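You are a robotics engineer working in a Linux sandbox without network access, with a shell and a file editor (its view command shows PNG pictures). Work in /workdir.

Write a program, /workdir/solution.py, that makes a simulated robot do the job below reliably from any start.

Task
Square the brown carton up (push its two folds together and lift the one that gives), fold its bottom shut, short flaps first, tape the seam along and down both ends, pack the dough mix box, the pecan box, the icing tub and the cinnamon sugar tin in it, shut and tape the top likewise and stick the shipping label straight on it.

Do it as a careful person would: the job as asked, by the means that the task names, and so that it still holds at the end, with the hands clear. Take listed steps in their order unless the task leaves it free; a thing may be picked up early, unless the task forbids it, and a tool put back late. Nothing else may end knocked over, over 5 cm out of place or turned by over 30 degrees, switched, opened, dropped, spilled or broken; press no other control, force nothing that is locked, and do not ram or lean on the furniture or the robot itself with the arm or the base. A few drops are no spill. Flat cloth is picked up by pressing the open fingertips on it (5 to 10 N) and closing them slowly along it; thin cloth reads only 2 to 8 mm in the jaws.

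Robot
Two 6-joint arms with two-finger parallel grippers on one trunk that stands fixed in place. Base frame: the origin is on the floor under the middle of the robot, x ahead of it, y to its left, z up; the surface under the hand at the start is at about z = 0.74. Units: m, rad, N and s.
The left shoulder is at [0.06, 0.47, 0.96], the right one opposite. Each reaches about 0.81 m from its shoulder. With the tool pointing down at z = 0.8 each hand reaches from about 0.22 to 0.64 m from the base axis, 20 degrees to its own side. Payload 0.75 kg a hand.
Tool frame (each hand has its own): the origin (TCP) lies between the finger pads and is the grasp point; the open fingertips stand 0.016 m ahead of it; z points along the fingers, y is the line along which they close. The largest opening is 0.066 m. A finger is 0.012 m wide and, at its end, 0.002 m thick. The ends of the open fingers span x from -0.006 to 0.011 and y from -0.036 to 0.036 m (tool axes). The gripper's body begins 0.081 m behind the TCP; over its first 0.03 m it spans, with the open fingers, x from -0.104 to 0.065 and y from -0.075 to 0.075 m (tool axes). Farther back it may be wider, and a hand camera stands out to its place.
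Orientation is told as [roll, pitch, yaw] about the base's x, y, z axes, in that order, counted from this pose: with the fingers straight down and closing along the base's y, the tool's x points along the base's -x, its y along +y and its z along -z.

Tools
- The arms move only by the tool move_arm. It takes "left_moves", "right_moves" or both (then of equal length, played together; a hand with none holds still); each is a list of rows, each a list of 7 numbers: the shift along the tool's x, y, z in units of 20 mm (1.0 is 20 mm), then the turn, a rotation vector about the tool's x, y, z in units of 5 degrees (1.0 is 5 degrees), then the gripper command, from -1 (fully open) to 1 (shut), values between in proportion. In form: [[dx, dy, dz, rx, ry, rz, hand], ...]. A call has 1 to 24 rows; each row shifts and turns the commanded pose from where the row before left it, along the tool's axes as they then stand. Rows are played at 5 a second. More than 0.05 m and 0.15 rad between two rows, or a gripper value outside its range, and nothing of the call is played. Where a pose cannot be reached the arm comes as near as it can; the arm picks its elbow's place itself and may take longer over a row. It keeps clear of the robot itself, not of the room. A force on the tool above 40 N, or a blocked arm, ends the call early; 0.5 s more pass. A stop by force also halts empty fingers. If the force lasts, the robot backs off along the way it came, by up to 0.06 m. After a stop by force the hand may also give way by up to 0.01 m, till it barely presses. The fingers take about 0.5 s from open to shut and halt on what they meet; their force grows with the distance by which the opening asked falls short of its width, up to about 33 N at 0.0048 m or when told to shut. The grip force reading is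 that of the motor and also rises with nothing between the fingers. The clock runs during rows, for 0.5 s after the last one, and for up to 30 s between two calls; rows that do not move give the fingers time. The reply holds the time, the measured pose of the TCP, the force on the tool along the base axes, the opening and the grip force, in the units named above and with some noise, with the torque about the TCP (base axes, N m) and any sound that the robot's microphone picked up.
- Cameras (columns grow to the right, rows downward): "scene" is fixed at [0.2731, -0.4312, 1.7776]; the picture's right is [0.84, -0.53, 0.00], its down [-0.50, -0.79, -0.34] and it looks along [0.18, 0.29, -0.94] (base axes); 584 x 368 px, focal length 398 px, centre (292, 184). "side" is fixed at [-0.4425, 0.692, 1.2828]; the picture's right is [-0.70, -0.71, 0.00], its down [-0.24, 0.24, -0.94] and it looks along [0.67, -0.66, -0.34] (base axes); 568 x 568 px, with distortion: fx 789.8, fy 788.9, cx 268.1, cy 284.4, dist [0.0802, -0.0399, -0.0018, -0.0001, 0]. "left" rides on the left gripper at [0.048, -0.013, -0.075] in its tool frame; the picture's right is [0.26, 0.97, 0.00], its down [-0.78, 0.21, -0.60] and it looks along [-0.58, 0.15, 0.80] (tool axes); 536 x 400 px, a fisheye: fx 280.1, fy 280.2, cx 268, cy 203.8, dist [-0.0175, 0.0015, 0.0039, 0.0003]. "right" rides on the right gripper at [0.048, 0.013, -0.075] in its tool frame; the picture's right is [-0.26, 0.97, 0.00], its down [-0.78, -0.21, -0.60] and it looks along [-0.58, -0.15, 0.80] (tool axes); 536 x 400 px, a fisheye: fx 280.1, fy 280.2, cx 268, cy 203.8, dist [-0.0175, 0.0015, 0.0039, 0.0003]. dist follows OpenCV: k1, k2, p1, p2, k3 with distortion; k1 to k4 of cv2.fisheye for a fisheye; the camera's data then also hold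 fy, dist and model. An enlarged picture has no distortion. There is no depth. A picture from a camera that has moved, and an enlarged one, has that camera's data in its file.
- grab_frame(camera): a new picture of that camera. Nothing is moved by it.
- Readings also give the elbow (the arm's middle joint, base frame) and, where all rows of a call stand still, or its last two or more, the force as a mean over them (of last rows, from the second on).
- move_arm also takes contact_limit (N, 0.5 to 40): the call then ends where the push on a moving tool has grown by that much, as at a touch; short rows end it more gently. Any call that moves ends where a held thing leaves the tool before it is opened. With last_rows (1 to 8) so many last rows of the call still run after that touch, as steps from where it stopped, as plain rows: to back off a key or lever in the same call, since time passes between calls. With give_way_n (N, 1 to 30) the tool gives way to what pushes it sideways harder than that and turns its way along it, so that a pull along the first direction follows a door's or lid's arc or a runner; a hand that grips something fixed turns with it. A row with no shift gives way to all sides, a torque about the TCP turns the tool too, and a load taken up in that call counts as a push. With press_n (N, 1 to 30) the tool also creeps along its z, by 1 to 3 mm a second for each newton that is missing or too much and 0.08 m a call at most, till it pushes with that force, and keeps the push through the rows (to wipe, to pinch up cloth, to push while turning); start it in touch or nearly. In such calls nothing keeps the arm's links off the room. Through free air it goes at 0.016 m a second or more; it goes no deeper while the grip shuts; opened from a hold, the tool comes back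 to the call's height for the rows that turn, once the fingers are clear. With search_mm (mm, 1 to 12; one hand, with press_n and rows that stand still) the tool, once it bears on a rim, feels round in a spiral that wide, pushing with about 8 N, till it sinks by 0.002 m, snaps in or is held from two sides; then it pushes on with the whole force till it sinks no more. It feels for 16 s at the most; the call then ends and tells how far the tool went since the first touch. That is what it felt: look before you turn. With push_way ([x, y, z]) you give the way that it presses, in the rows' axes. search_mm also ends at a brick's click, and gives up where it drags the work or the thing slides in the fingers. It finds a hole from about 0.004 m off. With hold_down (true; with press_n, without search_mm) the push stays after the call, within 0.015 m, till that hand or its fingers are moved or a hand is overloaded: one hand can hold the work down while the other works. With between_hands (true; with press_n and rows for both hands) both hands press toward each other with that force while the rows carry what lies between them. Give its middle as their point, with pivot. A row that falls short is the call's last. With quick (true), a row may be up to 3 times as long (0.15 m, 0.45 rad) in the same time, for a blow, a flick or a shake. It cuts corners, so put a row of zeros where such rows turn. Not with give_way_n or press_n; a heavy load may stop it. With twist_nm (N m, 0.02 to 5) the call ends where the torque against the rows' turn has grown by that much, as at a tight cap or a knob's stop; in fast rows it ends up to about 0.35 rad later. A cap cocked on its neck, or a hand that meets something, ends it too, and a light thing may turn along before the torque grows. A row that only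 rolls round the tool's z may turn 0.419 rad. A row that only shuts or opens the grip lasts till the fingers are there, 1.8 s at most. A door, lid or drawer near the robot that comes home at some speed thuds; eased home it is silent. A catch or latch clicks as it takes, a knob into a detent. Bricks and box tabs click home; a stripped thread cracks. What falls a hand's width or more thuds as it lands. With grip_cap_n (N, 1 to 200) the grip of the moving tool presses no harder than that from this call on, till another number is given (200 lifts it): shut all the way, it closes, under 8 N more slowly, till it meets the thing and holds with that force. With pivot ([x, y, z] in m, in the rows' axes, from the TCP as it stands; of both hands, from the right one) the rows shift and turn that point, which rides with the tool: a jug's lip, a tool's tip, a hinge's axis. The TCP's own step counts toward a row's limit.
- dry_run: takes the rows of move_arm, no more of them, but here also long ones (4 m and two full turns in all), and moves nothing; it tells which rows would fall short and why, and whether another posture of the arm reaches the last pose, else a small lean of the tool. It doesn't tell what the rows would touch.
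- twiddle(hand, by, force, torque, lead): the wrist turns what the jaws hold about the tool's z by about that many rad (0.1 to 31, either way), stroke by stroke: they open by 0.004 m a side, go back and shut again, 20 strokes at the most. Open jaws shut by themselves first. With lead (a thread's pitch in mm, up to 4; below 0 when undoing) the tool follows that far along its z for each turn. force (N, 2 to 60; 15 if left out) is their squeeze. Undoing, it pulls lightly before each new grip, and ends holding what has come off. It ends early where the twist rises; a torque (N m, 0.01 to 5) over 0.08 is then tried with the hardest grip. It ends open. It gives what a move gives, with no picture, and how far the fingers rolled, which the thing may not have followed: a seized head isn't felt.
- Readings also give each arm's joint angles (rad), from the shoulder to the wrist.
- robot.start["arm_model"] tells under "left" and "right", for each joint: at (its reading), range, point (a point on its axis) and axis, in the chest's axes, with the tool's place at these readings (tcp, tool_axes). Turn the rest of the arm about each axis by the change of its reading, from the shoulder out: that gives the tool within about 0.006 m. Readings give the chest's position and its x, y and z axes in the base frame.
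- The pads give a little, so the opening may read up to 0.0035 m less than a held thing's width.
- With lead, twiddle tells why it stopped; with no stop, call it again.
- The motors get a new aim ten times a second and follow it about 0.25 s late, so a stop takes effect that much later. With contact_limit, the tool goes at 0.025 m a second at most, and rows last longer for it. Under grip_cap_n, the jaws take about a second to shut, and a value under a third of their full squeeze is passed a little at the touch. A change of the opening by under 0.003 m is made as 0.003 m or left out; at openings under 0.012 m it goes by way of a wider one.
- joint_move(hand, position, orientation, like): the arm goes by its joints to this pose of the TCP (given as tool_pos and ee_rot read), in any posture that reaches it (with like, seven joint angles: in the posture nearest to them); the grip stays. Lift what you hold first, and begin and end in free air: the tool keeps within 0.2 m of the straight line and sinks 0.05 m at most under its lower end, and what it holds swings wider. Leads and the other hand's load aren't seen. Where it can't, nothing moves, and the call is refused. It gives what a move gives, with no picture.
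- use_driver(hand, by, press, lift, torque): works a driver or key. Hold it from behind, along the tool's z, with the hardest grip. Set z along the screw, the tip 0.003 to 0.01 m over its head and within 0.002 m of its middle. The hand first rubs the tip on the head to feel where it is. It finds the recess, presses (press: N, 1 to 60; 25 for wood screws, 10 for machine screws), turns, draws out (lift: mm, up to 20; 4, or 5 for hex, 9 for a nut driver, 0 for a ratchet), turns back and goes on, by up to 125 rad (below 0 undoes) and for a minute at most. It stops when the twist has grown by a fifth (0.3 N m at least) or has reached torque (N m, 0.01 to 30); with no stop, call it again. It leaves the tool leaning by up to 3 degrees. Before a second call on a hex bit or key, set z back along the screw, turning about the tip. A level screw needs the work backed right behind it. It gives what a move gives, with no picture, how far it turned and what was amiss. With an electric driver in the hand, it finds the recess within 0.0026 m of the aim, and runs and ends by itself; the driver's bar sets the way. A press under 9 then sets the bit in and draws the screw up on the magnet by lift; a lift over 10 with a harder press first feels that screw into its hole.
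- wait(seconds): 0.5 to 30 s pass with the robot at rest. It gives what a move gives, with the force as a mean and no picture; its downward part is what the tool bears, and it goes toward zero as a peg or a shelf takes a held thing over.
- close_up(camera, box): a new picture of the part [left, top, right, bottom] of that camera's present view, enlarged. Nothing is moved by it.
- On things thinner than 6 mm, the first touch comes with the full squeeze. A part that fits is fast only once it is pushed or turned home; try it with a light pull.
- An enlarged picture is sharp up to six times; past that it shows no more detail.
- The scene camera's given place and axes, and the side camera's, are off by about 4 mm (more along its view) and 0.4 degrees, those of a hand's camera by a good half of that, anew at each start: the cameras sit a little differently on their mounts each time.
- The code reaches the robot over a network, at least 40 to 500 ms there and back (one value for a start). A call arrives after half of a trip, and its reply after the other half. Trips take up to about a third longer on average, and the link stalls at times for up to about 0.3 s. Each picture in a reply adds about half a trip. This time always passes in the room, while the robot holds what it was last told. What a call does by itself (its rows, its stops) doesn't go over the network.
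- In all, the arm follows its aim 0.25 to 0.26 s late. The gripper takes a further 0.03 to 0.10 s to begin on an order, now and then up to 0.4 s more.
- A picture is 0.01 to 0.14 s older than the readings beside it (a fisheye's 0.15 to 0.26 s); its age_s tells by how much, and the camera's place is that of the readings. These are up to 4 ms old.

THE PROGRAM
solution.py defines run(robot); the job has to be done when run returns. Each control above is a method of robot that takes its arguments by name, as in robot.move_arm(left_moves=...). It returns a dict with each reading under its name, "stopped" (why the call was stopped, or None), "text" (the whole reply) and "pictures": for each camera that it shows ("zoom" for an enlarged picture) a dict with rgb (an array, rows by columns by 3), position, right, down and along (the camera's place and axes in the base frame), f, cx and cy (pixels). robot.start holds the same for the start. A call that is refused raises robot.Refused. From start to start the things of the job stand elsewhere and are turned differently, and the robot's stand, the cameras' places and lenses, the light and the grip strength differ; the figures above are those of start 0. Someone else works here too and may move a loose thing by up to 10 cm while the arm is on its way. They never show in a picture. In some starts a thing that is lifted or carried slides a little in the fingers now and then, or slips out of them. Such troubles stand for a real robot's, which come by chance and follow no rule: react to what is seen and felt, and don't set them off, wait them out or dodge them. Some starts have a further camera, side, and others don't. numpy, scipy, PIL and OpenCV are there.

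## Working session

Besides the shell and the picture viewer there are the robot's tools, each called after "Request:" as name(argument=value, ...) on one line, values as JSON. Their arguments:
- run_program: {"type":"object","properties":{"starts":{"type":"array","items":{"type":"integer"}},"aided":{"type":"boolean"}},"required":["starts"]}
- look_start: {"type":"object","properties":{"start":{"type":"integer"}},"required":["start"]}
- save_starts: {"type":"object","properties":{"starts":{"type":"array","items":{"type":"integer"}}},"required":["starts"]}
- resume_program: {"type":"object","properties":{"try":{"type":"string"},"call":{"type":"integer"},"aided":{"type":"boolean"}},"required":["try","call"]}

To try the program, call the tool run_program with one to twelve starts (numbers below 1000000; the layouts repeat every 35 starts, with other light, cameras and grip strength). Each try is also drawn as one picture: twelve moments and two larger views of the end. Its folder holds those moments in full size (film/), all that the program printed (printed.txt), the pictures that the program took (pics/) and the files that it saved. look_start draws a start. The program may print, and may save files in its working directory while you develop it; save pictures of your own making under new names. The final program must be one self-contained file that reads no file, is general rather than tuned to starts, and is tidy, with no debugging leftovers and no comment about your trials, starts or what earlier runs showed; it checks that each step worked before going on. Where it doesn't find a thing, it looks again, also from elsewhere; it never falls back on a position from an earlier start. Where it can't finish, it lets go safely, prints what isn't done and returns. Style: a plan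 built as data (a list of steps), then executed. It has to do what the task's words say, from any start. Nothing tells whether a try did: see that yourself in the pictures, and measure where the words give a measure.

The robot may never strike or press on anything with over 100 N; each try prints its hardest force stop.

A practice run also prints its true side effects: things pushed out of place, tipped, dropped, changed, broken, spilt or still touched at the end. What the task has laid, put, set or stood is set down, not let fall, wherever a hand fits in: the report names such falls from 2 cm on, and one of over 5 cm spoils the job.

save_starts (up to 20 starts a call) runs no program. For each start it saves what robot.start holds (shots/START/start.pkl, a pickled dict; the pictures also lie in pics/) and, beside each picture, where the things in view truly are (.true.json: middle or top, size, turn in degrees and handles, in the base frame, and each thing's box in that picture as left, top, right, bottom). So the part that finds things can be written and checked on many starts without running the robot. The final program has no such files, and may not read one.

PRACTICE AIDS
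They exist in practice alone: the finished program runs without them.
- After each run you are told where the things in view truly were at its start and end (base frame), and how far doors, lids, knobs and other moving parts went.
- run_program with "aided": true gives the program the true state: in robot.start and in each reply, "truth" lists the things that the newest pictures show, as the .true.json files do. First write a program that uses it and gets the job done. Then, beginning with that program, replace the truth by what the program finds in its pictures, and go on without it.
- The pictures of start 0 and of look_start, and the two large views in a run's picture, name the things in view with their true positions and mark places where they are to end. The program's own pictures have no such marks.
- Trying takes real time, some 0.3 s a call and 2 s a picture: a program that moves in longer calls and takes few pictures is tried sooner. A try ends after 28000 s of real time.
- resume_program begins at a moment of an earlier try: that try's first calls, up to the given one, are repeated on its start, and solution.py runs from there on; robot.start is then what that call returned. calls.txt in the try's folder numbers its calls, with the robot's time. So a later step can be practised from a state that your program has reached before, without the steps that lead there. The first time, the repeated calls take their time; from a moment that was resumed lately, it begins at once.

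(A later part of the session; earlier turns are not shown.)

View /workdir/tmp/a.png

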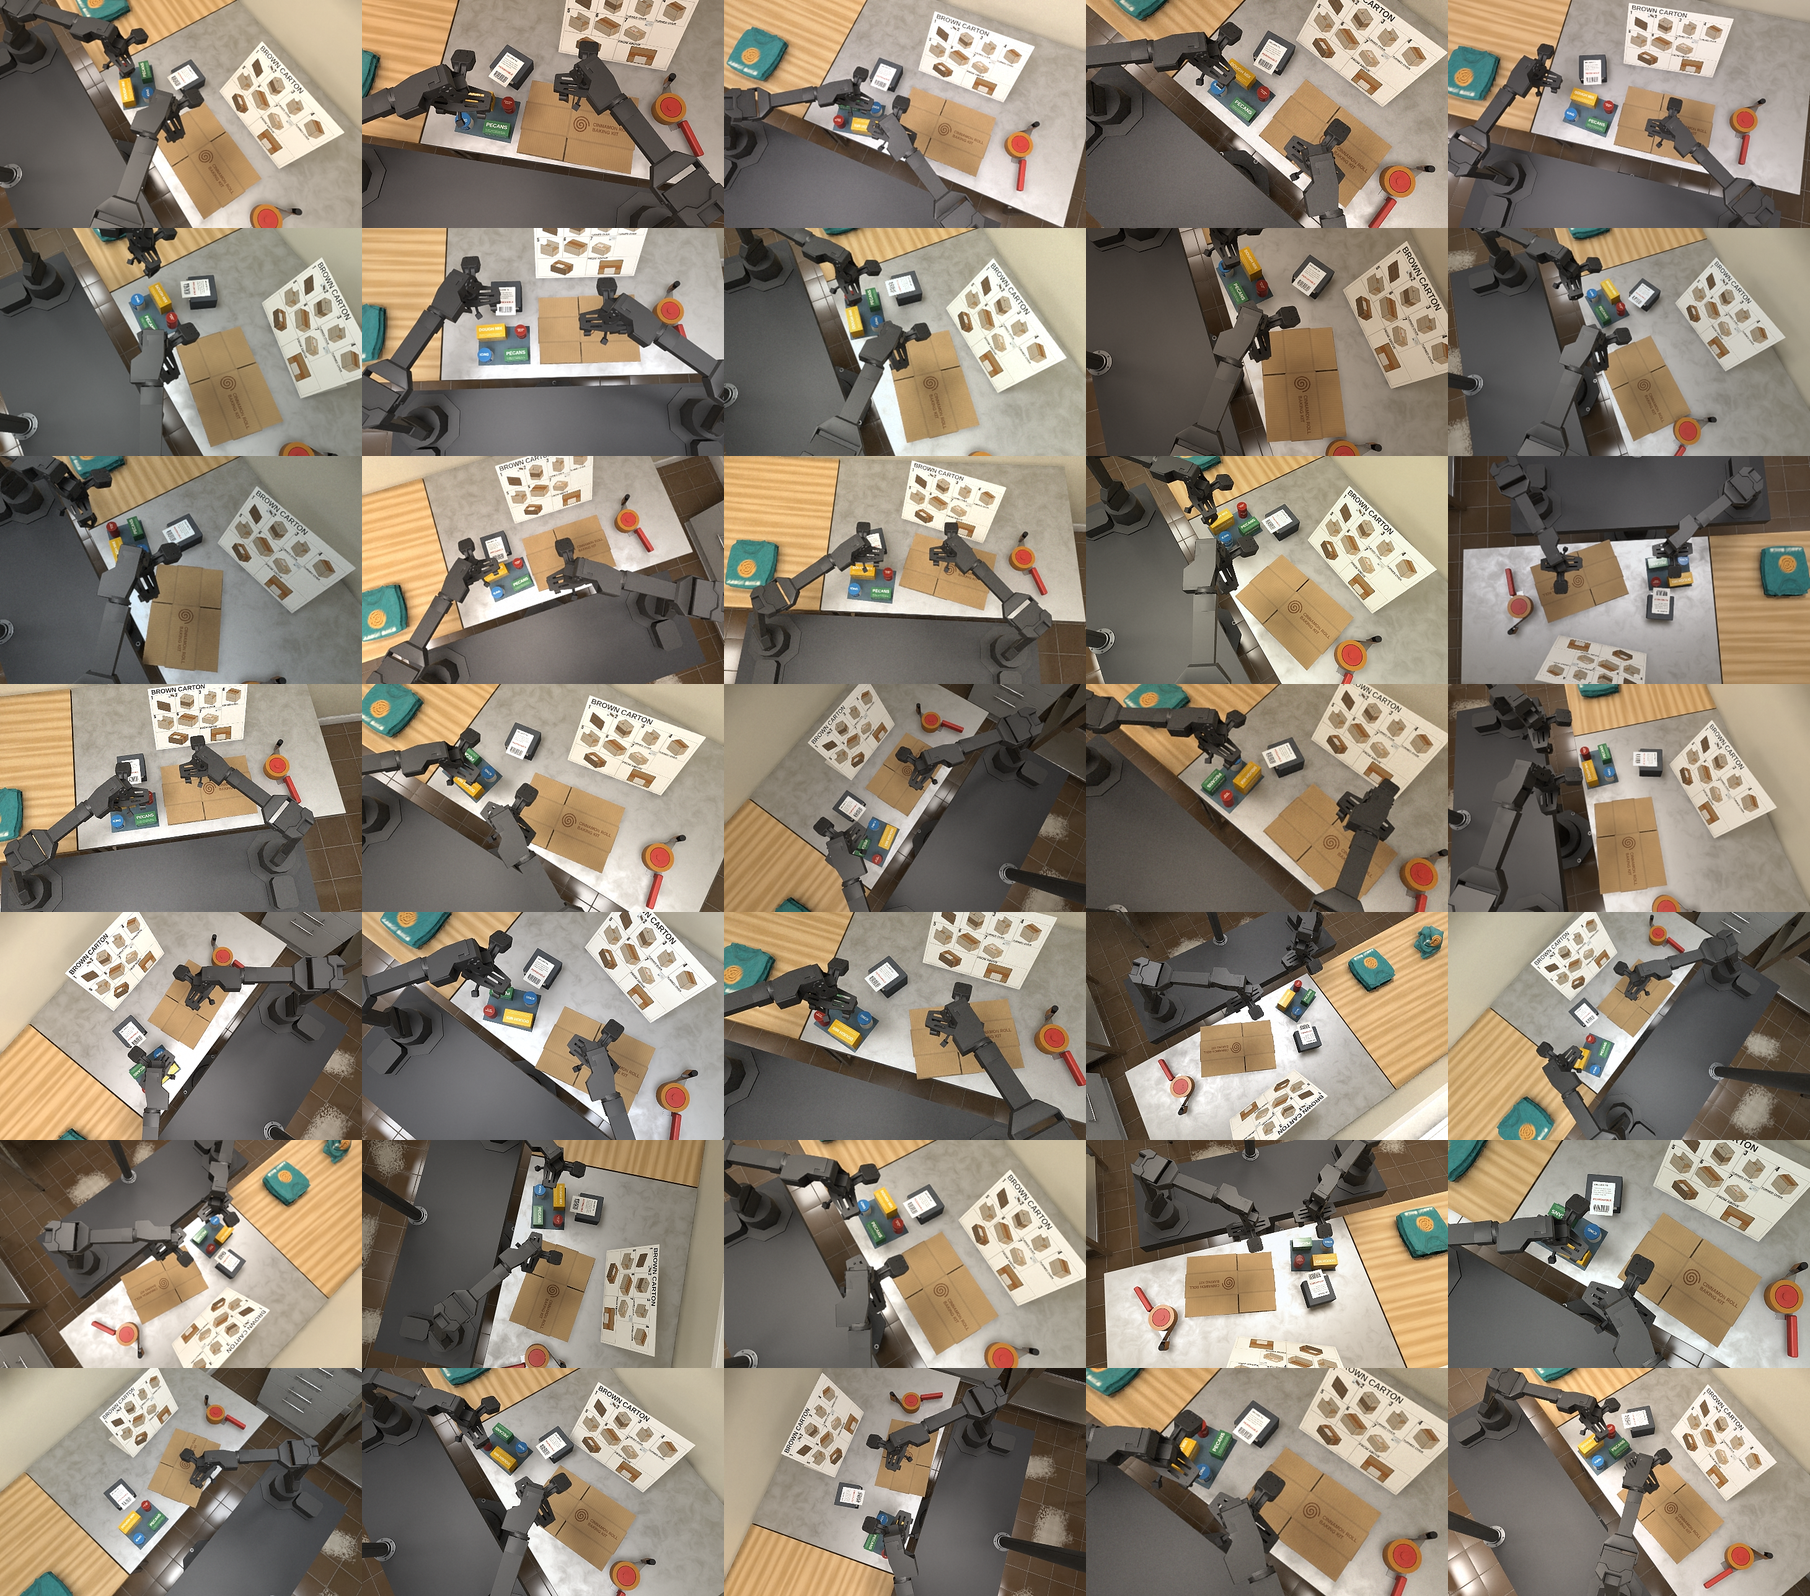

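```bash
cd /workdir && ls src tmp && cat src/a_geom.py src/b_arms.py
```

```text
src:
a_geom.py
b_arms.py
c_room.py
d_carton.py
dev.py
f_steps.py
z_try.py

tmp:
a.png
b.sh
dump.py
fr.py
gunpos.py
k.py
lay.png
lay.py
m0.png
m1.png
mont.py
sh2.sh
show.sh
t1.py
t2.py
t3.py
t4.py
util.py
import itertools

import numpy as np
import cv2
from scipy.spatial.transform import Rotation
from scipy.optimize import least_squares

DEG = np.pi / 180
UP = np.array([0.0, 0.0, 1.0])
JOINTS = [0, 1, 3, 4, 5, 6]
TOOL_DOWN = np.diag([-1.0, 1.0, -1.0])


def vec(*a):
    return np.array(a, float)


def unit(v):
    v = np.asarray(v, float)
    return v / np.linalg.norm(v)


def turn(axis, degrees):
    return Rotation.from_rotvec(unit(axis) * degrees * DEG).as_matrix()


def rotvec(R):
    return Rotation.from_matrix(R).as_rotvec()


def rotmat(v):
    return Rotation.from_rotvec(v).as_matrix()


def frame(z, y=None, x=None):
    """Tool axes with the fingers along z, and y (or x) as near the given direction as may be."""
    z = unit(z)
    if y is not None:
        y = unit(y - z * np.dot(y, z))
        x = np.cross(y, z)
    else:
        x = unit(x - z * np.dot(x, z))
        y = np.cross(z, x)
    return np.column_stack([x, y, z])


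def heading(degrees):
    return vec(np.cos(degrees * DEG), np.sin(degrees * DEG), 0)


def bearing(v):
    return np.arctan2(v[1], v[0]) / DEG


def leaning(toward, degrees):
    """The direction of fingers that point down while the wrist leans toward a side."""
    return -UP * np.cos(degrees * DEG) - toward * np.sin(degrees * DEG)


def choices(*axes):
    """All combinations of values, each led by its cost; an axis lists its values in the order of preference."""
    return [(0.06 * sum(picks), *(axis[k] for axis, k in zip(axes, picks)))
            for picks in itertools.product(*(range(len(axis)) for axis in axes))]


class Chain:
    """Closed-form kinematics of one arm, with its sizes taken from the robot's arm model."""

    def __init__(self, model, chest):
        at, limits = np.array(model['at'])[JOINTS], np.array(model['range'])[JOINTS]
        points, axes = np.array(model['point'])[JOINTS] + chest, np.array(model['axis'])[JOINTS]
        self.shoulder, elbow, wrist = points[1], points[2], points[4]
        self.upper = np.linalg.norm(elbow - self.shoulder)
        self.fore = np.linalg.norm(wrist - elbow)
        self.palm = np.linalg.norm(np.array(model['tcp']) + chest - wrist)
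        self.crook = np.arccos((elbow - self.shoulder)[2] / self.upper) * np.sign(
            np.dot(elbow - self.shoulder, np.cross(axes[1], UP))) - at[1]
        self.sign = np.sign(vec(axes[0][2], 1, 1, np.dot(axes[3], wrist - elbow), 1,
                                np.dot(axes[5], model['tool_axes'][2])))
        self.low, self.high = limits.T

    def forward(self, q):
        """Tool position and axes, wrist and elbow for (an array of) joint angles."""
        a = np.asarray(q, float) * self.sign

        def link(pitch):
            return np.stack([np.cos(a[..., 0]) * np.sin(pitch), np.sin(a[..., 0]) * np.sin(pitch), np.cos(pitch)], -1)

        elbow = self.shoulder + self.upper * link(a[..., 1] + self.crook)
        wrist = elbow + self.fore * link(a[..., 1] + a[..., 2])
        R = (Rotation.from_euler('ZY', np.stack([a[..., 0], a[..., 1] + a[..., 2]], -1))
             * Rotation.from_euler('ZYZ', a[..., 3:])).as_matrix()
        return wrist + self.palm * R[..., 2], R, wrist, elbow

    def inverse(self, p, R, flipped=False):
        """Joint angles for (arrays of) poses, and the room they leave to the ends of the reach and the joints."""
        p, R = np.asarray(p, float), np.asarray(R, float)
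        w = p - self.palm * R[..., 2] - self.shoulder
        out, span = np.hypot(w[..., 0], w[..., 1]), np.linalg.norm(w, axis=-1)
        knee = np.arccos(np.clip((span ** 2 - self.upper ** 2 - self.fore ** 2) / (2 * self.upper * self.fore), -1, 1))
        lean = np.arctan2(out, w[..., 2]) - np.arctan2(self.fore * np.sin(knee), self.upper + self.fore * np.cos(knee))
        head = np.arctan2(w[..., 1], w[..., 0])
        M = np.swapaxes(Rotation.from_euler('ZY', np.stack([head, lean + knee], -1)).as_matrix(), -1, -2) @ R
        s = -1.0 if flipped else 1.0
        q = self.sign * np.stack([head, lean - self.crook, knee + self.crook,
                                  np.arctan2(s * M[..., 1, 2], s * M[..., 0, 2]),
                                  s * np.arccos(np.clip(M[..., 2, 2], -1, 1)),
                                  np.arctan2(s * M[..., 2, 1], -s * M[..., 2, 0])], -1)
        room = np.minimum(q - self.low, self.high - q).min(-1)
        return q, np.minimum(room, 15 * (self.upper + self.fore - span))

    def jacobian(self, q):
        """How the tool's position changes with each joint angle."""
        p = self.forward(q + 1e-5 * np.eye(7, 6, -1))[0]
        return (p[1:] - p[0]).T / 1e-5

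    def nearest(self, p, R, near):
        """The joint angles for one pose that lie nearest to given ones."""
        return min((self.inverse(p, R, f) for f in (False, True)), key=lambda s: np.abs(s[0] - near).sum())


class View:
    """A picture with its camera."""

    def __init__(self, pic):
        self.rgb = np.asarray(pic['rgb'], np.uint8) if 'rgb' in pic else None
        self.p = np.array(pic['position'], float)
        u, _, vt = np.linalg.svd(np.column_stack([pic['right'], pic['down'], pic['along']]))
        self.R = u @ vt
        self.f = vec(pic['f'], pic.get('fy', pic['f']))
        self.c = vec(pic['cx'], pic['cy'])
        self.fish = pic.get('model') == 'fisheye'
        self.k = np.array(pic.get('dist', [0] * 5), float)

    def bend(self, a):
        k = self.k
        return a * (1 + k[0] * a ** 2 + k[1] * a ** 4 + k[2] * a ** 6 + k[3] * a ** 8)

    def project(self, P):
        c = (np.asarray(P, float) - self.p) @ self.R
        if self.fish:
            r = np.hypot(c[..., 0], c[..., 1]) + 1e-12
            xy = c[..., :2] * (self.bend(np.minimum(np.arctan2(r, c[..., 2]), 1.7)) / r)[..., None]
        else:
            xy = c[..., :2] / np.maximum(c[..., 2:], 1e-6)
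            r2 = (xy ** 2).sum(-1, keepdims=True)
            xy = xy * (1 + self.k[0] * r2 + self.k[1] * r2 ** 2)
        return xy * self.f + self.c - 0.5

    def ray(self, uv):
        xy = (np.asarray(uv, float) + 0.5 - self.c) / self.f
        r = np.linalg.norm(xy, axis=-1, keepdims=True) + 1e-12
        a = r.copy()
        if self.fish:
            for _ in range(5):
                a = a * r / self.bend(a)
            c = np.concatenate([xy / r * np.sin(a), np.cos(a)], -1)
        else:
            for _ in range(5):
                a = r / (1 + self.k[0] * a ** 2 + self.k[1] * a ** 4)
            c = np.concatenate([xy / r * a, np.ones_like(a)], -1)
        return (c / np.linalg.norm(c, axis=-1, keepdims=True)) @ self.R.T

    def on_level(self, uv, z):
        d = self.ray(uv)
        return self.p + d * ((z - self.p[2]) / d[..., 2:])
class Unfinished(Exception):
    """A step could not be completed."""


OPEN, SHUT = -1.0, 1.0
NO_PUSH, NO_LOAD = np.zeros(3), np.zeros((0, 4))
TIP = vec(0.004, 0, 0.016)
STIFFNESS = vec(68, 900, 900, 100, 400, 40)
STICTION = vec(2, 0, 7, 4, 4.5, 2.5) / 1000, vec(0, 27, 0, 0, 0, 0) / 1000
SAG = vec(0, 4, 7, 0, 0, 0) / 1000, vec(0, 30, 0, 0, 0, 0) / 1000


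def jaw(width):
    """The gripper command for an opening."""
    return float(np.clip(1 - 2 * width / 0.066, -1, 1))


class Pose:
    """A wanted place and axes of a tool, with its grip (None: as it is) and the force it is to exert."""

    def __init__(self, p, R, grip=None, push=NO_PUSH):
        self.p, self.R, self.grip, self.push = np.array(p, float), np.array(R, float), grip, np.array(push, float)

    def but(self, shift=0.0, **changes):
        return Pose(**{**vars(self), 'p': self.p + shift, **changes})

    def toward(self, other, part):
        return Pose(self.p + (other.p - self.p) * part, self.R @ rotmat(rotvec(self.R.T @ other.R) * part),
                    self.grip if other.grip is None else other.grip, self.push + (other.push - self.push) * part)


def holding(point, R, grip=None, push=NO_PUSH, offset=TIP):
    """The pose that brings the fingertips, or another point given in the tool's frame, to a point of the room."""
    return Pose(point - R @ offset, R, grip, push)


class Hand:
    """One arm: its readings, the pose it is meant to have, and the command that makes up for its soft joints."""

    def __init__(self, name, start):
        self.name, self.side, self.load = name, 1 if name == 'left' else -1, NO_LOAD
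        self.chain = Chain(start['arm_model'][name], np.array(start['chest position']))
        self.read(start)
        self.goal, self.goal_q = Pose(self.p, self.R, OPEN), self.q
        self.aim_p, self.aim_R = self.p, TOOL_DOWN
        self.way, self.trim = np.zeros(6), np.zeros(6)

    def read(self, reply):
        n = self.name
        self.p = np.array(reply[n + '_tool_pos'])
        self.R = Rotation.from_euler('xyz', reply[n + '_ee_rot']).as_matrix() @ TOOL_DOWN
        self.q = self.chain.nearest(self.p, self.R, np.array(reply[n + '_joint angles'])[JOINTS])[0]
        self.force = np.array(reply[n + '_ft_force'])
        self.width = reply[n + '_gripper_width']

    def halted(self):
        self.aim_p, self.aim_R = self.p, self.R
        self.goal, self.goal_q = Pose(self.p, self.R, self.goal.grip), self.q

    def row(self, pose):
        """The row of move_arm that leads on to a pose."""
        q = self.chain.nearest(pose.p, pose.R, self.goal_q)[0]
        change = q - self.goal_q
        self.way = np.clip(self.way + change / 0.002, -1, 1)
        self.trim *= np.exp(-np.abs(change).max() / 0.5)
        self.goal, self.goal_q = pose, q
        strain = self.chain.jacobian(q).T @ pose.push / STIFFNESS
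        out = np.linalg.norm((pose.p - 0.15 * pose.R[:, 2] - self.chain.shoulder)[:2])
        lag = (STICTION[0] + STICTION[1] * out) * self.way - SAG[0] - SAG[1] * out
        p, R, _, _ = self.chain.forward(q + lag + self.trim + strain)
        shift, twist = self.aim_R.T @ (p - self.aim_p), rotvec(self.aim_R.T @ R)
        part = 1 / max(1, np.linalg.norm(shift) / 0.049, np.linalg.norm(twist) / 0.148)
        self.aim_p, self.aim_R = self.aim_p + self.aim_R @ shift * part, self.aim_R @ rotmat(twist * part)
        return [float(v) for v in (*shift * part / 0.02, *twist * part / (5 * DEG), pose.grip)]

    def correct(self):
        """Take the present lag of the joints into the next commands."""
        lag = self.goal_q - self.q
        self.way = np.where(np.abs(lag) > 0.002, np.sign(lag), self.way)
        self.trim = np.clip(self.trim + lag, -0.06, 0.06)


class Arms:
    """Moves the hands through poses given in the base frame."""

    def __init__(self, robot):
        self.robot = robot
        self.left, self.right = self.hands = Hand('left', robot.start), Hand('right', robot.start)
        self.reply, self.heard = robot.start, ''

    def take(self, reply):
        self.reply = reply
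        self.heard += ' '.join(line for line in reply['text'].split('\n') if line.startswith('heard'))
        for hand in self.hands:
            hand.read(reply)
        return reply['stopped'] or ('out of reach' if 'out of reach' in reply['text'] else None)

    def play(self, paths, **options):
        """Play equally long lists of poses, one pose a row. Returns why it was stopped, if it was."""
        for first in range(0, len(next(iter(paths.values()))), 24):
            rows = {hand.name + '_moves': [hand.row(pose) for pose in path[first:first + 24]]
                    for hand, path in paths.items()}
            stopped = self.take(self.robot.move_arm(**rows, **options))
            if stopped:
                for hand in self.hands:
                    hand.halted()
                return stopped
        return None

    def jump(self, hand, q):
        """Go to a posture by the joints."""
        p, R, _, _ = hand.chain.forward(q)
        angles = Rotation.from_matrix(R @ TOOL_DOWN.T).as_euler('xyz')
        self.take(self.robot.joint_move(hand=hand.name, position=p.tolist(), orientation=angles.tolist(),
                                        like=np.insert(q, 2, 0).tolist()))
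        hand.goal, hand.goal_q = Pose(p, R, hand.goal.grip), q
        hand.aim_p, hand.aim_R = p, R

    def move(self, left=None, right=None, step=0.03, spin=6.0, **options):
        """Go through waypoints on straight lines; both hands pass theirs together."""
        ways = {h: (w if isinstance(w, list) else [w]) for h, w in zip(self.hands, (left, right)) if w is not None}
        paths = {h: [h.goal] for h in ways}
        for k in range(max(len(w) for w in ways.values())):
            legs = {h: (paths[h][-1], w[min(k, len(w) - 1)]) for h, w in ways.items()}
            n = int(np.ceil(max(max(1, np.linalg.norm(b.p - a.p) / step, np.linalg.norm(b.push - a.push) / 4,
                                    np.linalg.norm(rotvec(a.R.T @ b.R)) / (spin * DEG)) for a, b in legs.values())))
            for h, (a, b) in legs.items():
                paths[h] += [a.toward(b, i / n) for i in range(1, n + 1)]
        return self.play({h: path[1:] for h, path in paths.items()}, **options)

    def go(self, hand, way, **options):
        return self.move(**{hand.name: way}, **options)

    def settle(self, *hands, within=0.002):
        """Bring hands that are in free air onto their poses."""
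        for _ in range(3):
            off = [h for h in hands if np.linalg.norm(h.p - h.goal.p) > within]
            if not off:
                return
            for hand in off:
                hand.correct()
            self.play({h: [h.goal] for h in off})

    def feel(self, hand, way, most, stride=0.003):
        """Creep along a direction till the hand comes no farther. Returns how far it got, or None."""
        first, lag = hand.goal, []
        for gone in np.arange(stride, most + stride, stride):
            self.go(hand, first.but(way * gone))
            lag.append((hand.goal.p - hand.p) @ way)
            if lag[-1] - min(lag) > 0.0028:
                gone -= lag[-1] - min(lag)
                self.go(hand, first.but(way * gone))
                return gone
        return None

    def grip(self, hand, value, **options):
        return self.play({hand: [hand.goal.but(grip=value)] * 2}, **options)

    def look(self, camera):
        return View(self.robot.grab_frame(camera=camera)['pictures'][camera])

    def zoom(self, camera, box):
        return View(self.robot.close_up(camera=camera, box=[float(v) for v in box])['pictures']['zoom'])
```

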